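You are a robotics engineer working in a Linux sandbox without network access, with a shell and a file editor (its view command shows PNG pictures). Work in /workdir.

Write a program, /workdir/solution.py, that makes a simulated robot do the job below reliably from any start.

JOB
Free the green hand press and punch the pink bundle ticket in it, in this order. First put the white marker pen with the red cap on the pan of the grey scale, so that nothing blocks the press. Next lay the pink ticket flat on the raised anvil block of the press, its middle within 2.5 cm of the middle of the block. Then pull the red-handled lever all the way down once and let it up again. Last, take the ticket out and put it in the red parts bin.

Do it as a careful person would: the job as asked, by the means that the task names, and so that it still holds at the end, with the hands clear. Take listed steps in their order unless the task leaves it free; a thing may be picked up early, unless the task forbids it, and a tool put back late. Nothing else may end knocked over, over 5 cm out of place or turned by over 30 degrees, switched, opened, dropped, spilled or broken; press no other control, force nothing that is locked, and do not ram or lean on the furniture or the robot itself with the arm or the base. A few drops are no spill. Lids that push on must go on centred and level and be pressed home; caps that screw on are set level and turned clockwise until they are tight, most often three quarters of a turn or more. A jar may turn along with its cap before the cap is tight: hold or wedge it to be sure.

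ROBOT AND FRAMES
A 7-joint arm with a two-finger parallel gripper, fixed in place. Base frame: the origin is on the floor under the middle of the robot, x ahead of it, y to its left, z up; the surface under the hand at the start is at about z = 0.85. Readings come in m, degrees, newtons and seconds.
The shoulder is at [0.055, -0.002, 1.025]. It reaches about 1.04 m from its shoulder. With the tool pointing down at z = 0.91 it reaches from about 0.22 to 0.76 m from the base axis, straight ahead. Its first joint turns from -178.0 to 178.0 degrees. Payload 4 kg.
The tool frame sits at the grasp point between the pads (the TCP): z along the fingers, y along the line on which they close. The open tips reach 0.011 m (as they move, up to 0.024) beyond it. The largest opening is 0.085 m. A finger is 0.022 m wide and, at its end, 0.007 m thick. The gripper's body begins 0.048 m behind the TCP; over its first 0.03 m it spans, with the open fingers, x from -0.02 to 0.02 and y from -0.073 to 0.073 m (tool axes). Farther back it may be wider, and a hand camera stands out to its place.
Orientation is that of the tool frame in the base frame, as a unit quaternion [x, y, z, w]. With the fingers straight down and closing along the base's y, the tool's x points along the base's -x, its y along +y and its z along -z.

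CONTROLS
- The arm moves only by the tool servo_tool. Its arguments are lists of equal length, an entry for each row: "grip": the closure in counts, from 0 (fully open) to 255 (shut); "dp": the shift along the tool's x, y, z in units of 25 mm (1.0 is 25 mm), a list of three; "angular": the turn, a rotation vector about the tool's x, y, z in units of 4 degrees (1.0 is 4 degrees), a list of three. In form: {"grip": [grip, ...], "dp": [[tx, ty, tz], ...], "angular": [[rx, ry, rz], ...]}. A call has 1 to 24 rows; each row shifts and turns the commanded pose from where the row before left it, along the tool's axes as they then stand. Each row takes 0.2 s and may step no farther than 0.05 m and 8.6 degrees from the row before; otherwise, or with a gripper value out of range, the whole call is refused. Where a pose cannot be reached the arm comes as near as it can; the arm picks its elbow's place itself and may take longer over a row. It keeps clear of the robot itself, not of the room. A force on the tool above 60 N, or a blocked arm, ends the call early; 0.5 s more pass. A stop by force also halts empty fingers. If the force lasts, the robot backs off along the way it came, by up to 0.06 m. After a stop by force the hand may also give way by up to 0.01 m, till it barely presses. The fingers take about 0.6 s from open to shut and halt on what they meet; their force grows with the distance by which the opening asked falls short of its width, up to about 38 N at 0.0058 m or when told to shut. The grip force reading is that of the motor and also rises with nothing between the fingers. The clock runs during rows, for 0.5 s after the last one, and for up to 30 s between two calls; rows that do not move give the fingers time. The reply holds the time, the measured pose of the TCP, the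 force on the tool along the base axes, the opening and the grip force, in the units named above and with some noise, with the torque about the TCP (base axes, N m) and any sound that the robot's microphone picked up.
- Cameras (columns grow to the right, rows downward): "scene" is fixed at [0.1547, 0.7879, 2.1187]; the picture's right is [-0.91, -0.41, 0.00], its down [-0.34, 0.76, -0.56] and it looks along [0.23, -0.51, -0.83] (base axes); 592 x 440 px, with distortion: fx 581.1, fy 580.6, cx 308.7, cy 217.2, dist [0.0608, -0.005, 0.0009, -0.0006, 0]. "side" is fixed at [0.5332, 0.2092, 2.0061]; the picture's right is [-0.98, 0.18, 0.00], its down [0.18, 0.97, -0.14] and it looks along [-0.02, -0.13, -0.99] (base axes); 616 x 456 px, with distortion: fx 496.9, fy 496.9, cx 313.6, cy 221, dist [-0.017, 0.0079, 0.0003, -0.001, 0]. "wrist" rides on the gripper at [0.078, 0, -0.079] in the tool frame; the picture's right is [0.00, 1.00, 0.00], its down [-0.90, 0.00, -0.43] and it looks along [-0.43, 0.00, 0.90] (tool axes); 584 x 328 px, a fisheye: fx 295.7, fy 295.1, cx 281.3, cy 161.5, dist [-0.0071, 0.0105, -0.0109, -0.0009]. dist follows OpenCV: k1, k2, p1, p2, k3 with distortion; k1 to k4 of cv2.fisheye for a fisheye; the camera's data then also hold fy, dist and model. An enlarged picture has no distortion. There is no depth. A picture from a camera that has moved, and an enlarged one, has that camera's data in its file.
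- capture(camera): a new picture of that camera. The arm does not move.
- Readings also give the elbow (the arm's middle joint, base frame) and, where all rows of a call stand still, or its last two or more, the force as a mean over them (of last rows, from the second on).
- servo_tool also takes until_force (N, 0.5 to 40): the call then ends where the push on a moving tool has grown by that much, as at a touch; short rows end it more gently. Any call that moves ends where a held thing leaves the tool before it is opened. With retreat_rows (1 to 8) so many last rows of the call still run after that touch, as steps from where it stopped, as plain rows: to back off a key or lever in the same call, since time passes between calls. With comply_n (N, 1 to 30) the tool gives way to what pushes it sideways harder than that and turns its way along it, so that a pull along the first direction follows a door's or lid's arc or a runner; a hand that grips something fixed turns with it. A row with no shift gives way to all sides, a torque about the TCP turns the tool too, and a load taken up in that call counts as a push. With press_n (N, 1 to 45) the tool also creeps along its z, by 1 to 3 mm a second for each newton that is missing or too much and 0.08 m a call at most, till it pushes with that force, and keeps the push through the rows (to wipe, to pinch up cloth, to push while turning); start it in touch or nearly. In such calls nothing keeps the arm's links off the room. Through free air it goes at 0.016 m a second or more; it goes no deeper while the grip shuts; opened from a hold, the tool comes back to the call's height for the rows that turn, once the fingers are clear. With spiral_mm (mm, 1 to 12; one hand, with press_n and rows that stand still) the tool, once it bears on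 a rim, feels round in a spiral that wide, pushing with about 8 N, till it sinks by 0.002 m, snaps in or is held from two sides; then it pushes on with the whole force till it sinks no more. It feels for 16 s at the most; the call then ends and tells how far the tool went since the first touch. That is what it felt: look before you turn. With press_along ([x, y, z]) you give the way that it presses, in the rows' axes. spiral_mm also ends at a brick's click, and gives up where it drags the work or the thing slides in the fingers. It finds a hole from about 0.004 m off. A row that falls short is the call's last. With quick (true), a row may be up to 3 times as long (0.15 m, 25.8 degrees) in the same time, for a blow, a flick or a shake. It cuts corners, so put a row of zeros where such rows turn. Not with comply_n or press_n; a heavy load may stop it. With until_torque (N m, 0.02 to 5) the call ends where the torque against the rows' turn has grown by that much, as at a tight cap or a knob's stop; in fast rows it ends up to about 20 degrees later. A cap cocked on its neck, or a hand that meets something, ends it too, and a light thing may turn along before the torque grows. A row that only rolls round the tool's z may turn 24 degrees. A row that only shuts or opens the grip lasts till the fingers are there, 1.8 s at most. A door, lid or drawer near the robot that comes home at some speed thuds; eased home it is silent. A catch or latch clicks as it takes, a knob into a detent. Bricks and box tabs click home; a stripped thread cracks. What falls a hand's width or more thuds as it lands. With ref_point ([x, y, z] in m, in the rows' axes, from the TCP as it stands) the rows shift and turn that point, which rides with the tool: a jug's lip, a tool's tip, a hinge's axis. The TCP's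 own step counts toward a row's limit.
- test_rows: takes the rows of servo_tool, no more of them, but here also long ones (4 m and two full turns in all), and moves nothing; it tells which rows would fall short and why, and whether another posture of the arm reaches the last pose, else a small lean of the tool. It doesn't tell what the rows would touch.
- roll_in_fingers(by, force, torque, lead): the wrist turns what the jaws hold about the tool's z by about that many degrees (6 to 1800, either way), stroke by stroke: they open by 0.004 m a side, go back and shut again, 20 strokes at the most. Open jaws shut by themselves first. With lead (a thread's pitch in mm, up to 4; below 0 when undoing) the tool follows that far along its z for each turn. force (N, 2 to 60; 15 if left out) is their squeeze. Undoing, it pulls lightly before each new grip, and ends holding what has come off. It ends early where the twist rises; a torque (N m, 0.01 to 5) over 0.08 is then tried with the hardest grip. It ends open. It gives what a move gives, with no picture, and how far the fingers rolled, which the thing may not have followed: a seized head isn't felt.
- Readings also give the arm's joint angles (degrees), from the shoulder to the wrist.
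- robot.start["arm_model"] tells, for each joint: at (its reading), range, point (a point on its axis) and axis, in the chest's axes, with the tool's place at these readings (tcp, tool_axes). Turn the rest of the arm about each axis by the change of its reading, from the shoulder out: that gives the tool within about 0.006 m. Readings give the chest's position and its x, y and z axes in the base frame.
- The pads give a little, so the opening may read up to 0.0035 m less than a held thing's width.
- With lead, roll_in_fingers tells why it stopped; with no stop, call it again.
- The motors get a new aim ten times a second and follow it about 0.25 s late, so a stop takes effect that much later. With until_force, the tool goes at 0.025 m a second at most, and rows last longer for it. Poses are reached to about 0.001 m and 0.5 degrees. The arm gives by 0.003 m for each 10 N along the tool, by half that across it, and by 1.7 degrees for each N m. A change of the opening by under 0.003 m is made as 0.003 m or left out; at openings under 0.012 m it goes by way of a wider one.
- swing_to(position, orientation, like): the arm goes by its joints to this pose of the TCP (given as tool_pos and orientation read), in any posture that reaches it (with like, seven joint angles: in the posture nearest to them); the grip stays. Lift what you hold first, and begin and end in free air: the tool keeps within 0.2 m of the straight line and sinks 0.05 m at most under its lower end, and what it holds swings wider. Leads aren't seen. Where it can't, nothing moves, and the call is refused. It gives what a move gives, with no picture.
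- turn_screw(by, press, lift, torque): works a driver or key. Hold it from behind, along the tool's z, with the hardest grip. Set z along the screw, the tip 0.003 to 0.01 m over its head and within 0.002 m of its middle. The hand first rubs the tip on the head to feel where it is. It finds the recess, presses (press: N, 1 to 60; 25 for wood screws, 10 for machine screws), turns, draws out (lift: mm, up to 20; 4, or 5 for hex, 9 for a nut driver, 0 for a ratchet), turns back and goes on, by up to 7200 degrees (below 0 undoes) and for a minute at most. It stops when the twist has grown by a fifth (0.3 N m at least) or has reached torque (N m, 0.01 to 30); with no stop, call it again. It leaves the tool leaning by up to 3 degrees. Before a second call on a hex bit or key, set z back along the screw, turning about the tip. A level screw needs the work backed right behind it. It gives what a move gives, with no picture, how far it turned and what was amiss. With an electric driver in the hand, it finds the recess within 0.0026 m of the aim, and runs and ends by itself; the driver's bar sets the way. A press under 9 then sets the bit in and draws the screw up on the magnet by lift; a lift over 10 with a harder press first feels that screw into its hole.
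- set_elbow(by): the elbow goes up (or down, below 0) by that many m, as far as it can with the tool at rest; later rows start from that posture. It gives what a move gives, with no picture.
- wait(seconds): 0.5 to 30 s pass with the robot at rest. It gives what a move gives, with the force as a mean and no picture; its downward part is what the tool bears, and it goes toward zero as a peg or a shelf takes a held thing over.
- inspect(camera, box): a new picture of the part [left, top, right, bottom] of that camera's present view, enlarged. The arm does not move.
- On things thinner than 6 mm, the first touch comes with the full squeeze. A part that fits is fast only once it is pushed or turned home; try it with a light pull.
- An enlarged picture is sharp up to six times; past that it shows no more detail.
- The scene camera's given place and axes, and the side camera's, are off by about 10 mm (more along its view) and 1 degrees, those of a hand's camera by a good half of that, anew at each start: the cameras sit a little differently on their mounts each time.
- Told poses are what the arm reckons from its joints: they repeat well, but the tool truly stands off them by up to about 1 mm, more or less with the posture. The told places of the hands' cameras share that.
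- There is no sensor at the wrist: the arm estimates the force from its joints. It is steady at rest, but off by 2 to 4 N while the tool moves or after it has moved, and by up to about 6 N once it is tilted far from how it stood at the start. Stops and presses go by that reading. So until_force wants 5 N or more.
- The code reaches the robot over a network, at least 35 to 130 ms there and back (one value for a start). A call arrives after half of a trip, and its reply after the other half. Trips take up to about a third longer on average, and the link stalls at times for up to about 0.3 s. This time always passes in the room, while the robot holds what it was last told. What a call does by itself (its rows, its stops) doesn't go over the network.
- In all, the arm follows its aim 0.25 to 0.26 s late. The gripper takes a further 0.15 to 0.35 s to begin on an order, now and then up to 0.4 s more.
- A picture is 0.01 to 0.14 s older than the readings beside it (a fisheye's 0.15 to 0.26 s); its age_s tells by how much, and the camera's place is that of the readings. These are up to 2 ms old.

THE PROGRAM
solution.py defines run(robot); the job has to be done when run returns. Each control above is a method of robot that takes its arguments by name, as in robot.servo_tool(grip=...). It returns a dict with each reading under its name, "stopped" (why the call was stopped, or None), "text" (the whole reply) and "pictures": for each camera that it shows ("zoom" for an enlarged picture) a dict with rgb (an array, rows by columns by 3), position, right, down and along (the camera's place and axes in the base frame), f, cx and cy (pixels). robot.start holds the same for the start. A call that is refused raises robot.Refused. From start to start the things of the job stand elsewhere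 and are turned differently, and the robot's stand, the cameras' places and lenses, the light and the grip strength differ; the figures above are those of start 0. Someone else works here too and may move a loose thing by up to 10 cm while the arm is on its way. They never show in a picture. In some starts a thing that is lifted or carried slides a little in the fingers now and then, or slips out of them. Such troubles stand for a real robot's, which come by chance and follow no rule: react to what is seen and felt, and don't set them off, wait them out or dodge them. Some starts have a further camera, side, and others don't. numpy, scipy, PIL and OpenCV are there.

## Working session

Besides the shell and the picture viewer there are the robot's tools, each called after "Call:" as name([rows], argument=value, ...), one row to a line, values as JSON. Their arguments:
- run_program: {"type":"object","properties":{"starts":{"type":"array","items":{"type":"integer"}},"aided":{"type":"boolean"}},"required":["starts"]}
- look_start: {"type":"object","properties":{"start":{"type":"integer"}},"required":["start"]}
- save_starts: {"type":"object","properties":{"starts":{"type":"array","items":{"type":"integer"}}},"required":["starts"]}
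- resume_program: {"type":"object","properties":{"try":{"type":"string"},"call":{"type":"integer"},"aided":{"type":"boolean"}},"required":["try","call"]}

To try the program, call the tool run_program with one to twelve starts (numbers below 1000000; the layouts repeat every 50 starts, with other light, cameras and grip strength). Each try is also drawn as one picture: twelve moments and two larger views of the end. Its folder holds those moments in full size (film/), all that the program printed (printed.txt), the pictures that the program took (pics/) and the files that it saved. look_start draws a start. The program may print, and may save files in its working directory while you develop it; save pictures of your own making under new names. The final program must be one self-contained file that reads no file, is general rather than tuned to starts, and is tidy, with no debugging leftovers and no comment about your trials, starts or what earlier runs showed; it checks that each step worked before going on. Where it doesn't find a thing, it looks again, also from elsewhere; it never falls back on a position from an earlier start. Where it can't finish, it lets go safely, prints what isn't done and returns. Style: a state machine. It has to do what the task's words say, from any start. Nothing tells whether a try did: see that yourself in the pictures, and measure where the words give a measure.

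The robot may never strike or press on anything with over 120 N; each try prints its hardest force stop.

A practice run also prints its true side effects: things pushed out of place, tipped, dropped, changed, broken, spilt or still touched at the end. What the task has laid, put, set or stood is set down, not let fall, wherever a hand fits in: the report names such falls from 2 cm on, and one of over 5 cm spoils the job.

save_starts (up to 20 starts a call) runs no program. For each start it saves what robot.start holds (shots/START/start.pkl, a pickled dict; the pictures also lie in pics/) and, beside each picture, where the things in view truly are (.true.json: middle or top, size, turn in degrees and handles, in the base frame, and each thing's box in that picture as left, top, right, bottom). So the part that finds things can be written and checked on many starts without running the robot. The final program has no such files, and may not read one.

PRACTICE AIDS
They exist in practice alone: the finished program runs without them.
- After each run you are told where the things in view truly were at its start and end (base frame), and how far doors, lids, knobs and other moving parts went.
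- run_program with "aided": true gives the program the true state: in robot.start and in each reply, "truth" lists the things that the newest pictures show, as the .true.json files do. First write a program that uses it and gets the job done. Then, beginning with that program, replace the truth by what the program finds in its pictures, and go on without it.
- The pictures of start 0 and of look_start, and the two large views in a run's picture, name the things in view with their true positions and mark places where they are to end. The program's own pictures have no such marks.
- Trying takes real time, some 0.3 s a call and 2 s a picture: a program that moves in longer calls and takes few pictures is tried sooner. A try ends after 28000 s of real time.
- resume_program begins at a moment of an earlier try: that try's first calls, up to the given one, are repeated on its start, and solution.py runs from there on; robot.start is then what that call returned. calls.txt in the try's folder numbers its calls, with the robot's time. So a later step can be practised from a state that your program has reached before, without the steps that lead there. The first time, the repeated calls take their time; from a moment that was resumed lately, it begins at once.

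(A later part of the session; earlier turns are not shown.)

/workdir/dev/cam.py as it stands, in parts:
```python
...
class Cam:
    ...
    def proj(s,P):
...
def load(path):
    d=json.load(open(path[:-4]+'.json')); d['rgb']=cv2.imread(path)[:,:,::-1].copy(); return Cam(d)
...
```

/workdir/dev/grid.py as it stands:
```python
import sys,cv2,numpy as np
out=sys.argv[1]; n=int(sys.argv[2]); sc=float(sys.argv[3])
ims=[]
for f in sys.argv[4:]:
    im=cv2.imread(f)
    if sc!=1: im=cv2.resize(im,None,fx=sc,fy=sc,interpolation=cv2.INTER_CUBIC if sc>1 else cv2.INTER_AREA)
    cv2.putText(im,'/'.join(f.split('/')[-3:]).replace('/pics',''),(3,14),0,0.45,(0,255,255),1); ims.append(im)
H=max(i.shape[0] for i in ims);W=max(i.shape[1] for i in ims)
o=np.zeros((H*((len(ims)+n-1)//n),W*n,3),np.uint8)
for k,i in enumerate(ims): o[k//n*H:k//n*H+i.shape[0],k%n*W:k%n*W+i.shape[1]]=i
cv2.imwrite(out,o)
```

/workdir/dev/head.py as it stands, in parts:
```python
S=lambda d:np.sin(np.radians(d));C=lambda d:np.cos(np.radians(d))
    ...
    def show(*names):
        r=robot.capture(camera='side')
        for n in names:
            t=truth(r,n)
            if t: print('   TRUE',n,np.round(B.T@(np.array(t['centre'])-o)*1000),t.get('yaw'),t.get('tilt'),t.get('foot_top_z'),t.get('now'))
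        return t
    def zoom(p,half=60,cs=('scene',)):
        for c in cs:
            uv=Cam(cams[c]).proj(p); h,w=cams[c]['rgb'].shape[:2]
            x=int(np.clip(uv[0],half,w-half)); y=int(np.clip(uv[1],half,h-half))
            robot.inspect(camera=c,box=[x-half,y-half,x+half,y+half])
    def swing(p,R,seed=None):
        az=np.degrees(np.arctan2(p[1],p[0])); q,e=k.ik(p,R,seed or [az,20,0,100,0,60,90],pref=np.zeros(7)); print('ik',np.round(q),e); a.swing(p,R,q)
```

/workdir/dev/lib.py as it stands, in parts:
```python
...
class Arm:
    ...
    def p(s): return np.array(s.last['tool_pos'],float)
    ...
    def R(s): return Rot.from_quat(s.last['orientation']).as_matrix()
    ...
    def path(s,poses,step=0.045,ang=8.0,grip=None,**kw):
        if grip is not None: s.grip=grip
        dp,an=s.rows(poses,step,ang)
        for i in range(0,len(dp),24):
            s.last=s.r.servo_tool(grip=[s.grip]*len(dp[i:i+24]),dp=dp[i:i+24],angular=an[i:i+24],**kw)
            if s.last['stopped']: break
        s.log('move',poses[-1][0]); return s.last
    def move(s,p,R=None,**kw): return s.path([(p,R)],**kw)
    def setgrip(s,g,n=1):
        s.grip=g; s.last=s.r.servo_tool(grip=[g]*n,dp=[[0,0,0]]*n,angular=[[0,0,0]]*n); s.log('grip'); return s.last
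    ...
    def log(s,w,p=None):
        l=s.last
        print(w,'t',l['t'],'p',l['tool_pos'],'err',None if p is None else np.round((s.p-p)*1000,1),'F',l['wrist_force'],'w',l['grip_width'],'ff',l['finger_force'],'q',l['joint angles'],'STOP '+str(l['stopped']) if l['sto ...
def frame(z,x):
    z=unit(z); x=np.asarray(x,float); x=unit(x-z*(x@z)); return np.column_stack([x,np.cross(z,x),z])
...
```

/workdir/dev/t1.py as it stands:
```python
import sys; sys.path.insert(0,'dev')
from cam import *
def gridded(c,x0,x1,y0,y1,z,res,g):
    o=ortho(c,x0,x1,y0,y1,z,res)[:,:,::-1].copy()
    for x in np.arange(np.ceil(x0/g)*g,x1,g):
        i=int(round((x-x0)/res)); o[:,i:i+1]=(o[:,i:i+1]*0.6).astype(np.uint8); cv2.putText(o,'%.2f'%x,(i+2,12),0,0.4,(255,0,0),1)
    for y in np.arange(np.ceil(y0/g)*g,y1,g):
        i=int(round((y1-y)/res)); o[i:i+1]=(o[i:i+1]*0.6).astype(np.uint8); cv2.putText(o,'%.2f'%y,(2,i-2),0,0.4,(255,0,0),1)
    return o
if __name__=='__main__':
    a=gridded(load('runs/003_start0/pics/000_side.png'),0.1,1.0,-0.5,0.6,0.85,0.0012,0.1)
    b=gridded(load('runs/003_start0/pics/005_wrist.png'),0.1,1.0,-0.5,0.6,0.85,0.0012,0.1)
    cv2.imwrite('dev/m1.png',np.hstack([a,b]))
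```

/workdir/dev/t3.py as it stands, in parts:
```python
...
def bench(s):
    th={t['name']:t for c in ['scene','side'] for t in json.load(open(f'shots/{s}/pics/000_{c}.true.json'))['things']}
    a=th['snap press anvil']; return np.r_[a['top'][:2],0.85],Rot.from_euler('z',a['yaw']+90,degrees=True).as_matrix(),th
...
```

View /workdir/dev/m1.png

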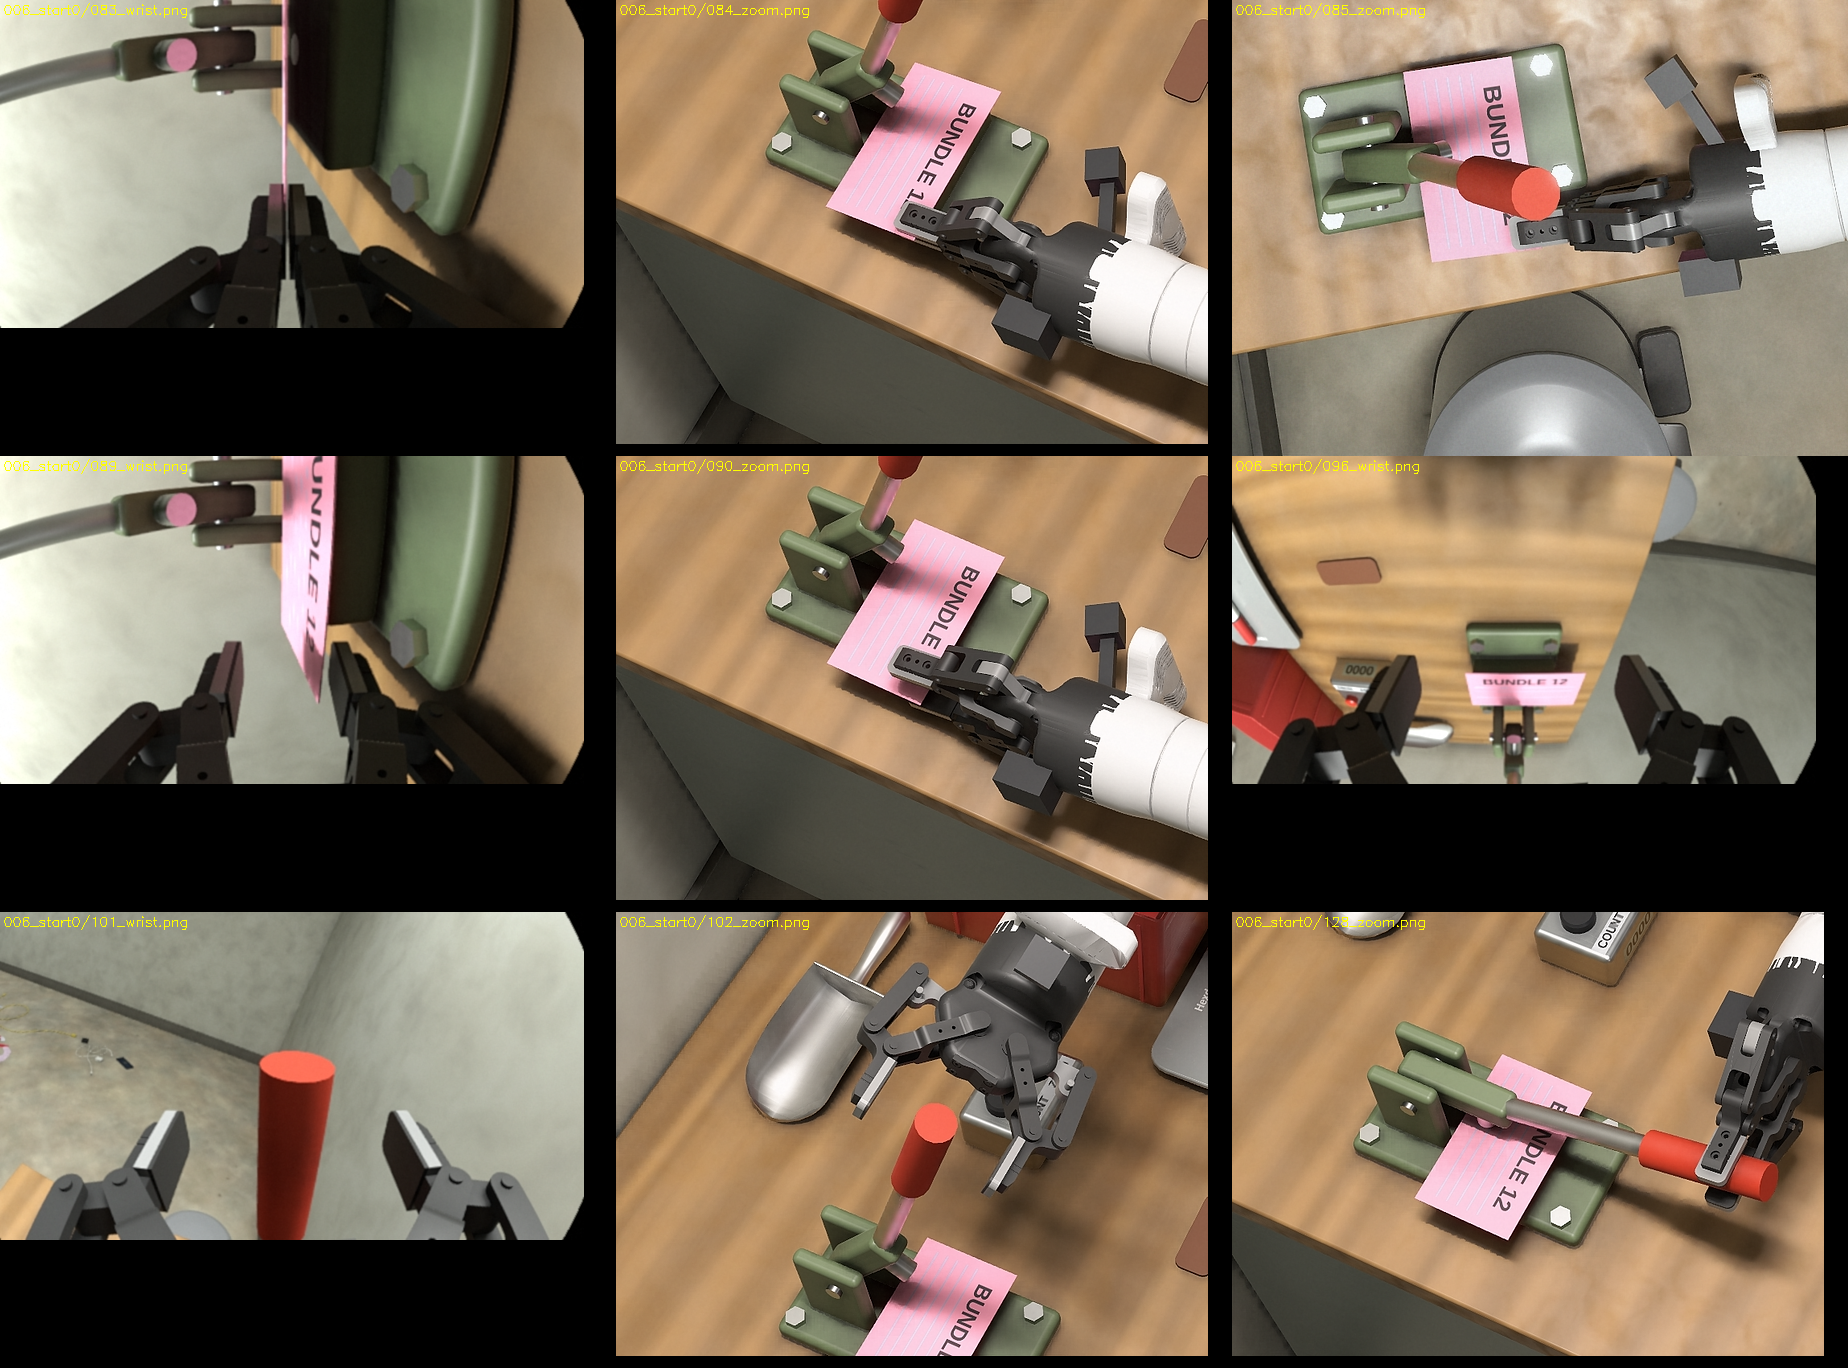

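```bash
cd /workdir; cat > dev/e5.py <<'E'
    a.grip=0
    tk=B.T@(np.array(show('bundle ticket')['centre'])-o)
    th=12; z=np.array([C(th),0,-S(th)]); Rg=F(z,[0,-1,0])
    far=np.array([tk[0]+0.038,tk[1]+0.0635-0.011,0.041]); tcp=far-z*(0.076-0.022+0.024)
    a.move(W(-0.25,-0.15,0.3))
    swing(W(*(tcp+[-0.13,0,0.1])),Rg,[90,60,0,80,80,80,100])
    a.move(W(*(tcp+[-0.06,0.01,0])),Rg,grip=135)
    a.move(W(*(tcp+[-0.04,0.0,0])),Rg,step=0.01)
    a.move(W(*tcp),Rg,step=0.008); robot.capture(camera='wrist')
    n=10; r=robot.servo_tool(grip=np.linspace(135,255,n).round().tolist(),dp=[[0,0,0]]*n,angular=[[0,0,0]]*n); a.last=r; a.grip=255; a.log('closed')
    show('bundle ticket')
    a.path([(W(*(tcp+[0,0,0.006])),Rg),(W(*(tcp+[-0.04,0,0.01])),Rg)],step=0.008)
    a.move(W(*(tcp+[-0.16,0,0.03])),Rg)
    tk=np.array(show('bundle ticket')['centre']); h=a.R.T@(tk-a.p); print('in hand',h)
    al=20; z=np.array([0,S(al),-C(al)]); Rb=F(z,[-1,0,0])
    edge=np.array([0.072,-0.41+0.055,0.005]); tcp=edge-0.038*z-Rb@h
    a.move(W(-0.2,-0.1,0.25),F([0,0,-1],[-1,0,0]))
    a.move(W(*(tcp-0.17*z)),Rb); robot.capture(camera='wrist')
    a.move(W(*(tcp-0.02*z)),Rb,step=0.025); show('bundle ticket'); robot.capture(camera='wrist')
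    a.move(W(*(tcp+0.01*z)),Rb,step=0.004,until_force=5); show('bundle ticket'); zoom(a.p,70,('scene','side'))
    a.setgrip(170); show('bundle ticket')
    a.move(a.p-0.17*z,Rb); show('bundle ticket'); robot.capture(camera='wrist')
E
cat dev/lib.py dev/cam.py dev/kin.py dev/head.py dev/e5.py > solution.py
```

```text
(no output)
```

Call:
resume_program(try="runs/006_start0", call=115, aided=true)

```text
start 0: the program ran to its end; ended at 152 s after 29 calls; force stops 0; side effects: none; picture: runs/007_start0/film.png
truly, at the start (base frame, m): marker pen middle [0.573, 0.329, 0.907], turned 1.0 degrees; bench scale pan top [0.444, -0.03, 0.868], turned -90.0 degrees; bundle ticket middle [0.318, 0.396, 0.851], turned 90.0 degrees; snap press anvil top [0.591, 0.33, 0.89], turned -90.0 degrees; snap press lever middle [0.582, 0.33, 1.046], turned to -55.0 degrees (shut -55.0, open 0.0); packed bin middle [0.663, -0.08, 0.912], turned 90.0 degrees; bench scale tare button middle [0.34, -0.085, 0.869], slid to -0.0 (shut 0.0, open 0.002); bench scale middle [0.426, -0.03, 0.859], turned -90.0 degrees; leather tab middle [0.426, 0.17, 0.852], turned -90.0 degrees; zero key middle [0.612, 0.106, 0.897], slid to -0.0 (shut 0.0, open 0.005); poly bag middle [0.399, -0.29, 0.85], its own corners [[0.326, -0.24, 0.85], [0.326, -0.34, 0.851], [0.466, -0.34, 0.85], [0.466, -0.24, 0.85]], 100% lying open; count key middle [0.612, 0.149, 0.897], slid to -0.0 (shut 0.0, open 0.005); tally counter middle [0.606, 0.13, 0.871], turned -90.0 degrees; sealer arm middle [0.606, -0.336, 0.985], turned to -16.0 degrees (shut -16.0, open 0.0)
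truly, at the end (base frame, m): marker pen middle [0.444, -0.031, 0.877], turned 0.0 degrees; bench scale pan top [0.444, -0.03, 0.868], turned -90.0 degrees; bundle ticket middle [0.664, -0.051, 0.855], turned 0.0 degrees; snap press anvil top [0.591, 0.33, 0.89], turned -90.0 degrees; snap press lever middle [0.582, 0.33, 1.046], turned to -55.0 degrees (shut -55.0, open 0.0); packed bin middle [0.662, -0.08, 0.913], turned 90.0 degrees; zero key middle [0.612, 0.106, 0.897], slid to -0.0 (shut 0.0, open 0.005); parts scoop middle [0.786, 0.11, 0.871], turned -90.0 degrees; tally counter middle [0.606, 0.13, 0.871], turned -90.0 degrees; count key middle [0.612, 0.149, 0.897], slid to -0.0 (shut 0.0, open 0.005); sealer arm middle [0.606, -0.336, 0.985], turned to -16.0 degrees (shut -16.0, open 0.0); bench scale middle [0.426, -0.03, 0.859], turned -90.0 degrees; bag sealer middle [0.606, -0.37, 0.9], turned -90.0 degrees; bench scale tare button middle [0.34, -0.085, 0.869], slid to -0.0 (shut 0.0, open 0.002); leather tab middle [0.426, 0.17, 0.852], turned -90.0 degrees; poly bag middle [0.399, -0.29, 0.85], its own corners [[0.326, -0.24, 0.85], [0.326, -0.34, 0.851], [0.466, -0.34, 0.85], [0.466, -0.24, 0.85]], 100% lying open
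truly, parts that move: snap press lever turns from -55 (shut) to 0 (open) degrees: -55 at the start, -55 to -0 on the way, -55 at the end; bench scale tare button slides from 0 (shut) to 2 (open) mm: -0 at the start, -0 to -0 on the way, -0 at the end; zero key slides from 0 (shut) to 5 (open) mm: -0 at the start, -0 to -0 on the way, -0 at the end; count key slides from 0 (shut) to 5 (open) mm: -0 at the start, -0 to -0 on the way, -0 at the end; sealer arm turns from -16 (shut) to 0 (open) degrees: -16 at the start, -16 to -16 on the way, -16 at the end; second left drawer unit drawer slides from 0 (shut) to 475 (open) mm: 0 at the start, 0 to 0 on the way, 0 at the end
 t 124.4 p [0.4023, 0.3937, 1.0074] err [-0.4 -0.8  0.2] F [0.7, 1.9, 0.2] w 0.0851 ff 0.1 q [86.9, 38.1, 3.9, 116.3, 89.2, 74.2, 116.2]  
move t 126.1 p [0.4732, 0.4048, 0.9071] err [ 0.5  0.3 -0.1] F [-1.0, 1.2, 1.8] w 0.0403 ff 0.0 q [80.1, 53.7, 7.8, 111.8, 100.0, 68.9, 103.8]  
move t 127.3 p [0.4927, 0.3943, 0.908] err [-0.  -0.2  0.8] F [-1.0, 1.7, 0.5] w 0.0403 ff 0.1 q [77.8, 53.4, 8.7, 112.3, 102.4, 67.6, 102.7]  
move t 129.1 p [0.5331, 0.3946, 0.9064] err [ 0.4  0.1 -0.8] F [-1.2, 1.5, 0.5] w 0.0403 ff 0.0 q [73.6, 53.9, 10.3, 109.8, 106.9, 64.1, 103.7]  
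closed t 132.4 p [0.5328, 0.3954, 0.9067] err None F [-1.3, 1.6, 0.2] w 0.0023 ff 31.8 q [73.6, 53.9, 10.3, 109.7, 106.9, 64.1, 103.8]  
   TRUE bundle ticket [-18.  12.  48.] 89.0 12 [0.888, 0.908] None
move t 134.5 p [0.492, 0.3939, 0.9171] err [-0.7 -0.6 -0.1] F [1.8, 1.3, 1.0] w 0.0023 ff 31.6 q [77.9, 52.2, 8.8, 113.0, 102.7, 67.6, 103.8]  
move t 135.7 p [0.3726, 0.3945, 0.9379] err [-0.1  0.   0.7] F [0.3, 1.4, 1.1] w 0.0023 ff 31.5 q [90.1, 48.0, 2.3, 117.1, 88.0, 76.4, 105.1]  
   TRUE bundle ticket [-178.   11.   80.] 89.0 12 [0.92, 0.939] None
in hand [ 0.05359606 -0.00082672  0.04103168]
move t 139.5 p [0.3923, 0.2301, 1.0999] err [ 1.3  0.1 -0.1] F [1.5, 1.0, -0.6] w 0.0023 ff 31.9 q [36.9, 12.5, 3.0, 82.2, -0.6, 85.4, 146.1]  
move t 143.5 p [0.6742, -0.0664, 1.0887] err [-42.4  43.   -0.6] F [0.7, -0.1, 0.8] w 0.0023 ff 31.5 q [-20.8, 61.2, -88.9, 14.6, 61.2, 117.1, 174.9]  
move t 145.4 p [0.7173, -0.0577, 0.9482] err [ 0.7  0.4 -0.1] F [-0.1, -0.1, 1.9] w 0.0023 ff 31.6 q [-26.0, 73.1, -89.9, 29.0, 61.2, 102.3, 171.0]  
   TRUE bundle ticket [  74. -373.   56.] -1.0 110 [0.866, 0.945] None
move t 147.5 p [0.7165, -0.0523, 0.9323] err [-0.1 -4.5 12.1] F [1.9, -0.8, 2.0] w 0.0023 ff 31.7 q [-26.9, 74.1, -89.4, 32.2, 60.7, 100.2, 169.6] STOP stopped in row 7: the force on the tool changed by as much as was asked; the commanded pose now lies on the row's line, as far along as the tool got 
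   TRUE bundle ticket [  73. -368.   42.] 0.0 110 [0.855, 0.929] None
grip t 149.0 p [0.7166, -0.0522, 0.9325] err None F [1.8, -0.4, 1.6] w 0.0281 ff 0.1 q [-26.8, 74.1, -89.4, 32.1, 60.7, 100.3, 169.6]  
   TRUE bundle ticket [  73. -373.   38.] 1.0 120 [0.854, 0.921] None
move t 151.7 p [0.7151, -0.0739, 0.9921] err [  -1.5   36.4 -100.1] F [1.3, 0.4, 1.0] w 0.0281 ff 0.0 q [-20.2, 74.3, -126.2, 17.4, 98.6, 115.1, 175.2]  
   TRUE bundle ticket [  73. -381.    5.] 0.0 180 [0.854, 0.856] None
```

```bash
cd /workdir; cat > dev/t5.py <<'E'
import sys; sys.path.insert(0,'dev')
from t1 import *
ims=[]
for s in range(18):
    o=gridded(load(f'shots/{s}/pics/000_side.png'),-0.3,0.3,-0.25,0.35,0.75,0.002,0.1); cv2.putText(o,str(s),(250,290),0,0.7,(0,255,255),2); ims.append(o[:300,:300])
cv2.imwrite('dev/m1.png',np.vstack([np.hstack(ims[i:i+6]) for i in (0,6,12)]))
E
python3 dev/t5.py
```

```text
(no output)
```

View /workdir/dev/m1.png

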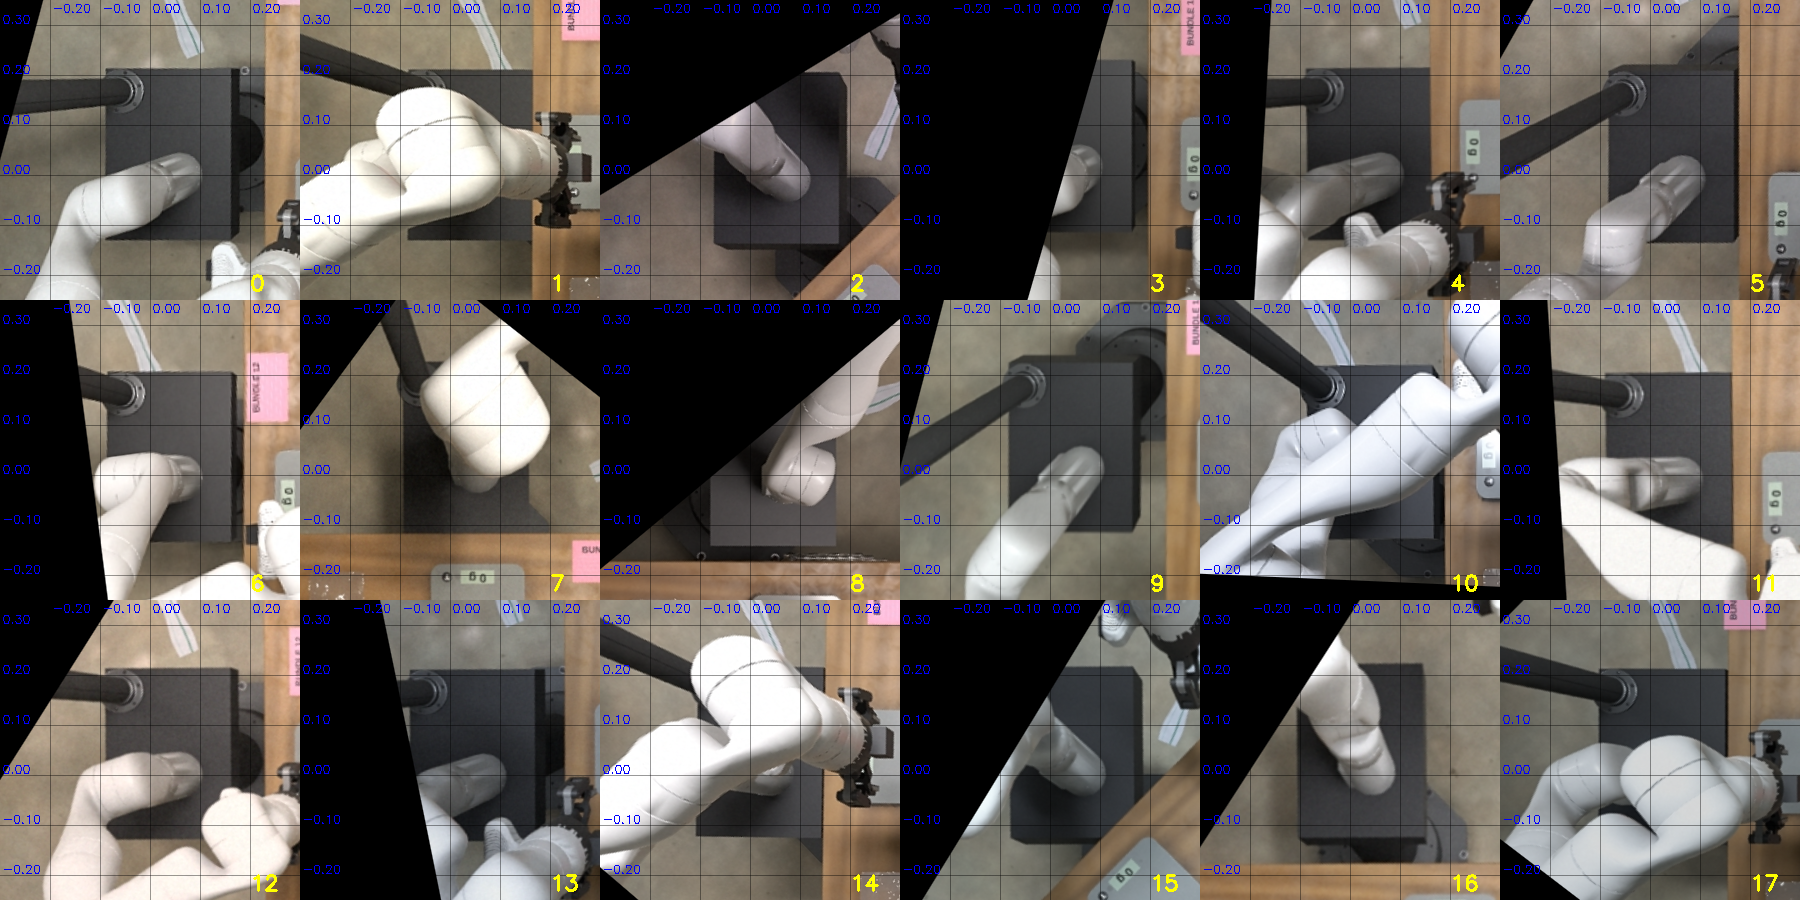

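```bash
cd /workdir; cat > dev/t6.py <<'E'
import sys; sys.path.insert(0,'dev')
from cam import *; from lib import frame
S=lambda d:np.sin(np.radians(d));C=lambda d:np.cos(np.radians(d))
def hand(w):
    a=np.radians(46*(1-w/0.085)); ky,kz=0.0306+0.0315*np.cos(a)+0.0038*np.sin(a),0.0549+0.0315*np.sin(a)-0.0038*np.cos(a)-0.1385
    tip=0.011+0.013*np.sqrt(1-(w/0.085)**2); h=w/2
    s=[]
    for sg in (-1,1):
        for x in (-0.007,0.007):
            s+=[(x,sg*(h+0.004),tip-0.004,0.004),(x,sg*(h+0.005),tip-0.02,0.005)]
        s+=[(0,sg*(h+0.016),tip-0.046,0.018),(0,sg*(ky-0.009),kz,0.018),(0,sg*(h+0.016+ky-0.009)/2,(tip-0.046+kz)/2,0.017)]
    s+=[(0,0,-0.085,0.04),(0,0,-0.125,0.04),(0,0,-0.17,0.045),(0,0,-0.22,0.046),(0,0,-0.27,0.05),(0,0,-0.31,0.06),
        (0.084,0,-0.091,0.022),(0.06,0,-0.115,0.012),(0.066,-0.025,-0.158,0.024),(0.066,0.025,-0.158,0.024),(-0.052,0,-0.125,0.03)]
    return np.array(s)
if __name__=='__main__':
  R=frame([C(15),0,-S(15)],[0,-1,0]); p=np.array([0.3831,0.4673,0.8709]); ims=[]
  tk=np.array([0.421,0.417,0.852])+np.array([[.038,.0635,0],[-.038,.0635,0],[-.038,-.0635,0],[.038,-.0635,0]])
  for f,ref in (('058',(828-616,735-456)),('059',(1439-1232,738-456))):
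    c=load(f'runs/005_start0/pics/{f}_zoom.png'); im=cv2.resize(c.rgb[:,:,::-1],None,fx=1.5,fy=1.5); off=np.array(ref)-c.proj(tk[0])
    for s in hand(0.055):
        P=p+R@s[:3]; uv=(c.proj(P)+off)*1.5; r=s[3]*c.K[0,0]/((P-c.c)@c.R[2])*1.5; cv2.circle(im,tuple(uv.astype(int)),int(r),(0,255,255),1)
    ims.append(im[:660])
  cv2.imwrite('dev/m1.png',np.hstack(ims))
E
python3 dev/t6.py
```

```text
(no output)
```

View /workdir/dev/m1.png

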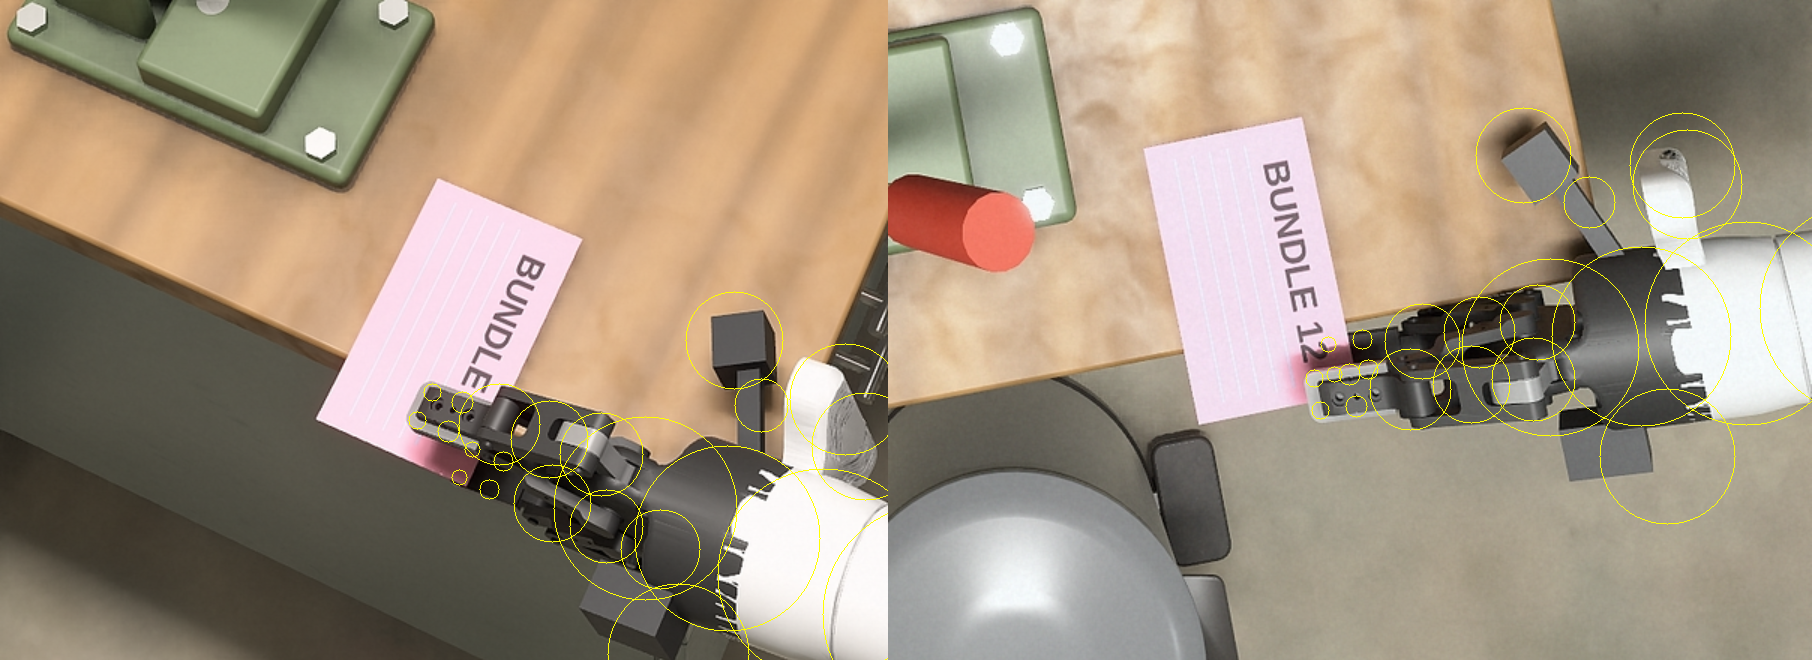

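```bash
cd /workdir; python3 dev/grid.py dev/m1.png 6 0.54 $(for s in $(seq 9 38); do echo shots/$s/pics/000_scene.png; done); python3 - <<'E'
import pickle,numpy as np
for s in range(0,40,3):
    d=pickle.load(open(f'/workdir/shots/{s}/start.pkl','rb'))
    print(s,[(c,p['rgb'].shape[:2],p['f'],p.get('model'),p['position'].round(2).tolist()) for c,p in d['pictures'].items()])
E
```

```text
0 [('scene', (440, 592), 581.1, 'radial', [0.15, 0.79, 2.12]), ('wrist', (328, 584), 295.7, 'fisheye', [0.29, -0.04, 1.21]), ('side', (456, 616), 496.9, 'radial', [0.53, 0.21, 2.01])]
3 [('scene', (440, 592), 403.7, 'radial', [0.55, 0.67, 1.76]), ('wrist', (328, 584), 295.7, 'fisheye', [0.3, -0.03, 1.21]), ('side', (456, 616), 463.3, 'radial', [0.31, 0.15, 1.99])]
6 [('scene', (440, 592), 427.8, 'radial', [0.56, 0.63, 1.74]), ('wrist', (328, 584), 295.7, 'fisheye', [0.29, -0.05, 1.21]), ('side', (456, 616), 369.5, 'radial', [0.4, 0.04, 1.99])]
9 [('scene', (440, 592), 448.9, 'radial', [-0.09, 0.43, 1.65]), ('wrist', (328, 584), 295.7, 'fisheye', [0.42, -0.0, 1.21]), ('side', (456, 616), 475.8, 'radial', [0.49, 0.52, 1.88])]
12 [('scene', (440, 592), 491.6, 'radial', [0.06, 0.5, 1.72]), ('wrist', (328, 584), 295.7, 'fisheye', [0.3, -0.03, 1.21]), ('side', (456, 616), 609.6, 'radial', [0.6, 0.1, 2.29])]
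15 [('scene', (440, 592), 379.5, 'radial', [-0.04, -0.81, 1.71]), ('wrist', (328, 584), 295.7, 'fisheye', [0.3, 0.02, 1.21]), ('side', (456, 616), 567.6, 'radial', [0.56, -0.4, 1.98])]
18 [('scene', (440, 592), 460.6, 'radial', [0.52, 0.78, 1.75]), ('wrist', (328, 584), 295.7, 'fisheye', [0.3, -0.03, 1.21]), ('side', (456, 616), 596.4, 'radial', [0.58, 0.07, 2.01])]
21 [('scene', (440, 592), 463.9, 'radial', [0.61, 0.79, 1.59]), ('wrist', (328, 584), 295.7, 'fisheye', [0.29, -0.05, 1.21]), ('side', (456, 616), 609.6, 'radial', [0.72, 0.17, 1.95])]
24 [('scene', (440, 592), 438.6, 'radial', [0.14, 0.61, 1.74]), ('wrist', (328, 584), 295.7, 'fisheye', [0.29, -0.04, 1.21]), ('side', (456, 616), 526.8, 'radial', [0.7, 0.06, 1.95])]
27 [('scene', (440, 592), 426.2, 'radial', [0.18, -0.8, 1.62]), ('wrist', (328, 584), 295.7, 'fisheye', [0.41, 0.08, 1.21]), ('side', (456, 616), 426.5, 'radial', [0.57, -0.22, 1.95])]
30 [('scene', (440, 592), 458.0, 'radial', [0.52, 0.82, 1.56]), ('wrist', (328, 584), 295.7, 'fisheye', [0.29, -0.04, 1.21]), ('side', (456, 616), 470.3, 'radial', [0.54, 0.22, 1.96])]
33 [('scene', (440, 592), 489.7, 'radial', [1.04, 0.16, 1.63]), ('wrist', (328, 584), 295.7, 'fisheye', [0.41, 0.09, 1.21]), ('side', (456, 616), 605.6, 'radial', [0.5, -0.31, 2.0])]
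36 [('scene', (440, 592), 468.9, 'radial', [-0.02, 0.62, 1.68]), ('wrist', (328, 584), 295.7, 'fisheye', [0.29, 0.03, 1.21]), ('side', (456, 616), 548.0, 'radial', [0.64, 0.16, 1.94])]
39 [('scene', (440, 592), 434.8, 'radial', [0.62, -0.49, 1.68]), ('wrist', (328, 584), 295.7, 'fisheye', [0.3, -0.03, 1.21]), ('side', (456, 616), 555.5, 'radial', [0.4, 0.16, 1.96])]
```

View /workdir/dev/m1.png

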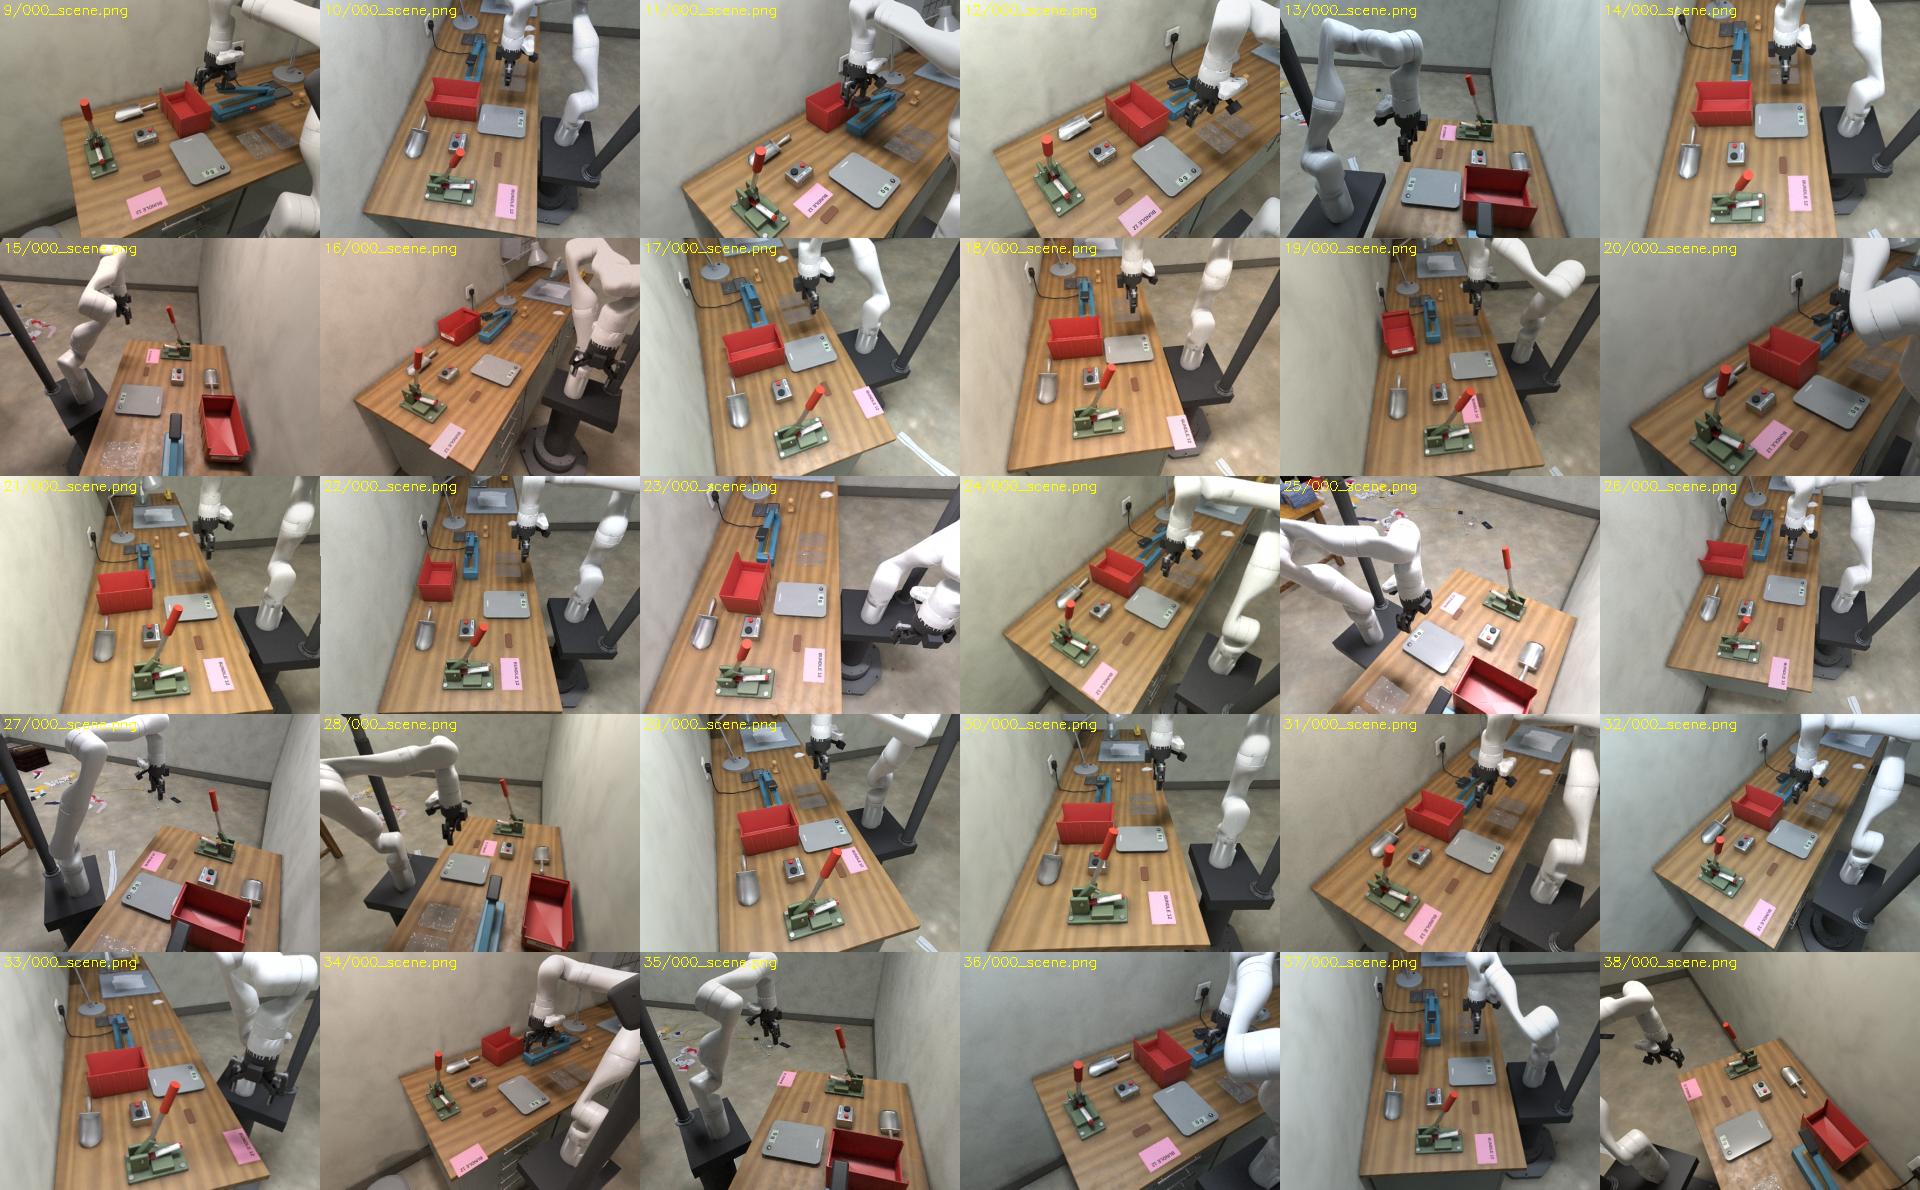

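```bash
cd /workdir; cat > dev/t7.py <<'E'
import sys,pickle; sys.path.insert(0,'dev')
from cam import *; from t3 import bench
import matplotlib
E
python3 -c "import matplotlib" 2>&1; cat > dev/t7.py <<'E'
import sys,pickle; sys.path.insert(0,'dev')
from cam import *; from t3 import bench
rng=np.random.default_rng(0)
col={'wood':(0,140,255),'ticket':(255,0,255),'green':(0,200,0),'handle':(0,0,255),'bin':(0,0,130),'scale':(200,200,200),'tab':(255,128,0),'floor':(0,255,255)}
panels=[]
for cam in ['scene','wrist']:
  im=np.zeros((600,900,3),np.uint8); im2=im.copy()
  for s in range(40):
    st=pickle.load(open(f'shots/{s}/start.pkl','rb')); o,B,th=bench(s); c=Cam(st['pictures'][cam]); H,W=c.rgb.shape[:2]
    L=lambda n:B.T@(np.array(th[n]['centre'])-o)
    def box(c0,h,n=25): return np.array(c0)+rng.uniform(-1,1,(n,3))*h
    P={'wood':np.vstack([box([-0.27,-0.0,0],[0.03,0.05,0]),box([0.18,0.0,0],[0.05,0.05,0]),box([-0.15,-0.5,0],[0.1,0.01,0]),box([-0.09,-0.16,0],[0.02,0.05,0])]),'ticket':box(L('bundle ticket')+[0.008,0,0],[0.008,0.035,0]),'green':np.vstack([box([-0.02,0.028,0.04],[0.008,0.002,0],8),box([-0.02,-0.028,0.04],[0.008,0.002,0],8)]),'bin':box(L('packed bin'),[0.03,0.03,0.03]),'scale':box([-0.15,-0.36,0.018],[0.05,0.05,0]),'tab':box([-0.165,-0.16,0.003],[0.003,0.01,0],5)}
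    tk=L('bundle ticket'); P['wood']=P['wood'][(np.abs(P['wood']-tk)[:,:2]>[0.06,0.085]).any(1)]
    vals={}
    for k,p in P.items():
        uv=c.proj(o+p@B.T).round().astype(int); ok=(uv[:,0]>0)&(uv[:,0]<W)&(uv[:,1]>0)&(uv[:,1]<H)
        v=cv2.blur(c.rgb,(3,3))[uv[ok,1],uv[ok,0]].astype(float)+4; v=v[v.max(1)>70]
        vals[k]=np.c_[np.log(v[:,0]/v[:,1]),np.log(v[:,2]/v[:,1])]
    w=np.median(vals['wood'],0)
    for k,v in vals.items():
        for a,b in v:
            cv2.circle(im,(int(250+a*400),int(200-b*400)),1,col[k],-1); a,b=np.array([a,b])-w+[0.33,-0.42]; cv2.circle(im2,(int(250+a*400),int(200-b*400)),1,col[k],-1)
  for i in (im,im2):
    for t in np.arange(-0.6,1.7,0.2): cv2.line(i,(int(250+t*400),0),(int(250+t*400),600),(60,60,60)); cv2.line(i,(0,int(200-t*400)),(900,int(200-t*400)),(60,60,60)); cv2.putText(i,'%.1f'%t,(int(250+t*400),12),0,0.4,(255,255,255)); cv2.putText(i,'%.1f'%t,(0,int(200-t*400)),0,0.4,(255,255,255))
  panels.append(np.hstack([im,im2]))
cv2.imwrite('dev/m1.png',np.vstack(panels))
E
python3 dev/t7.py
```

```text
Traceback (most recent call last):
  File "<string>", line 1, in <module>
    import matplotlib
ModuleNotFoundError: No module named 'matplotlib'
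```

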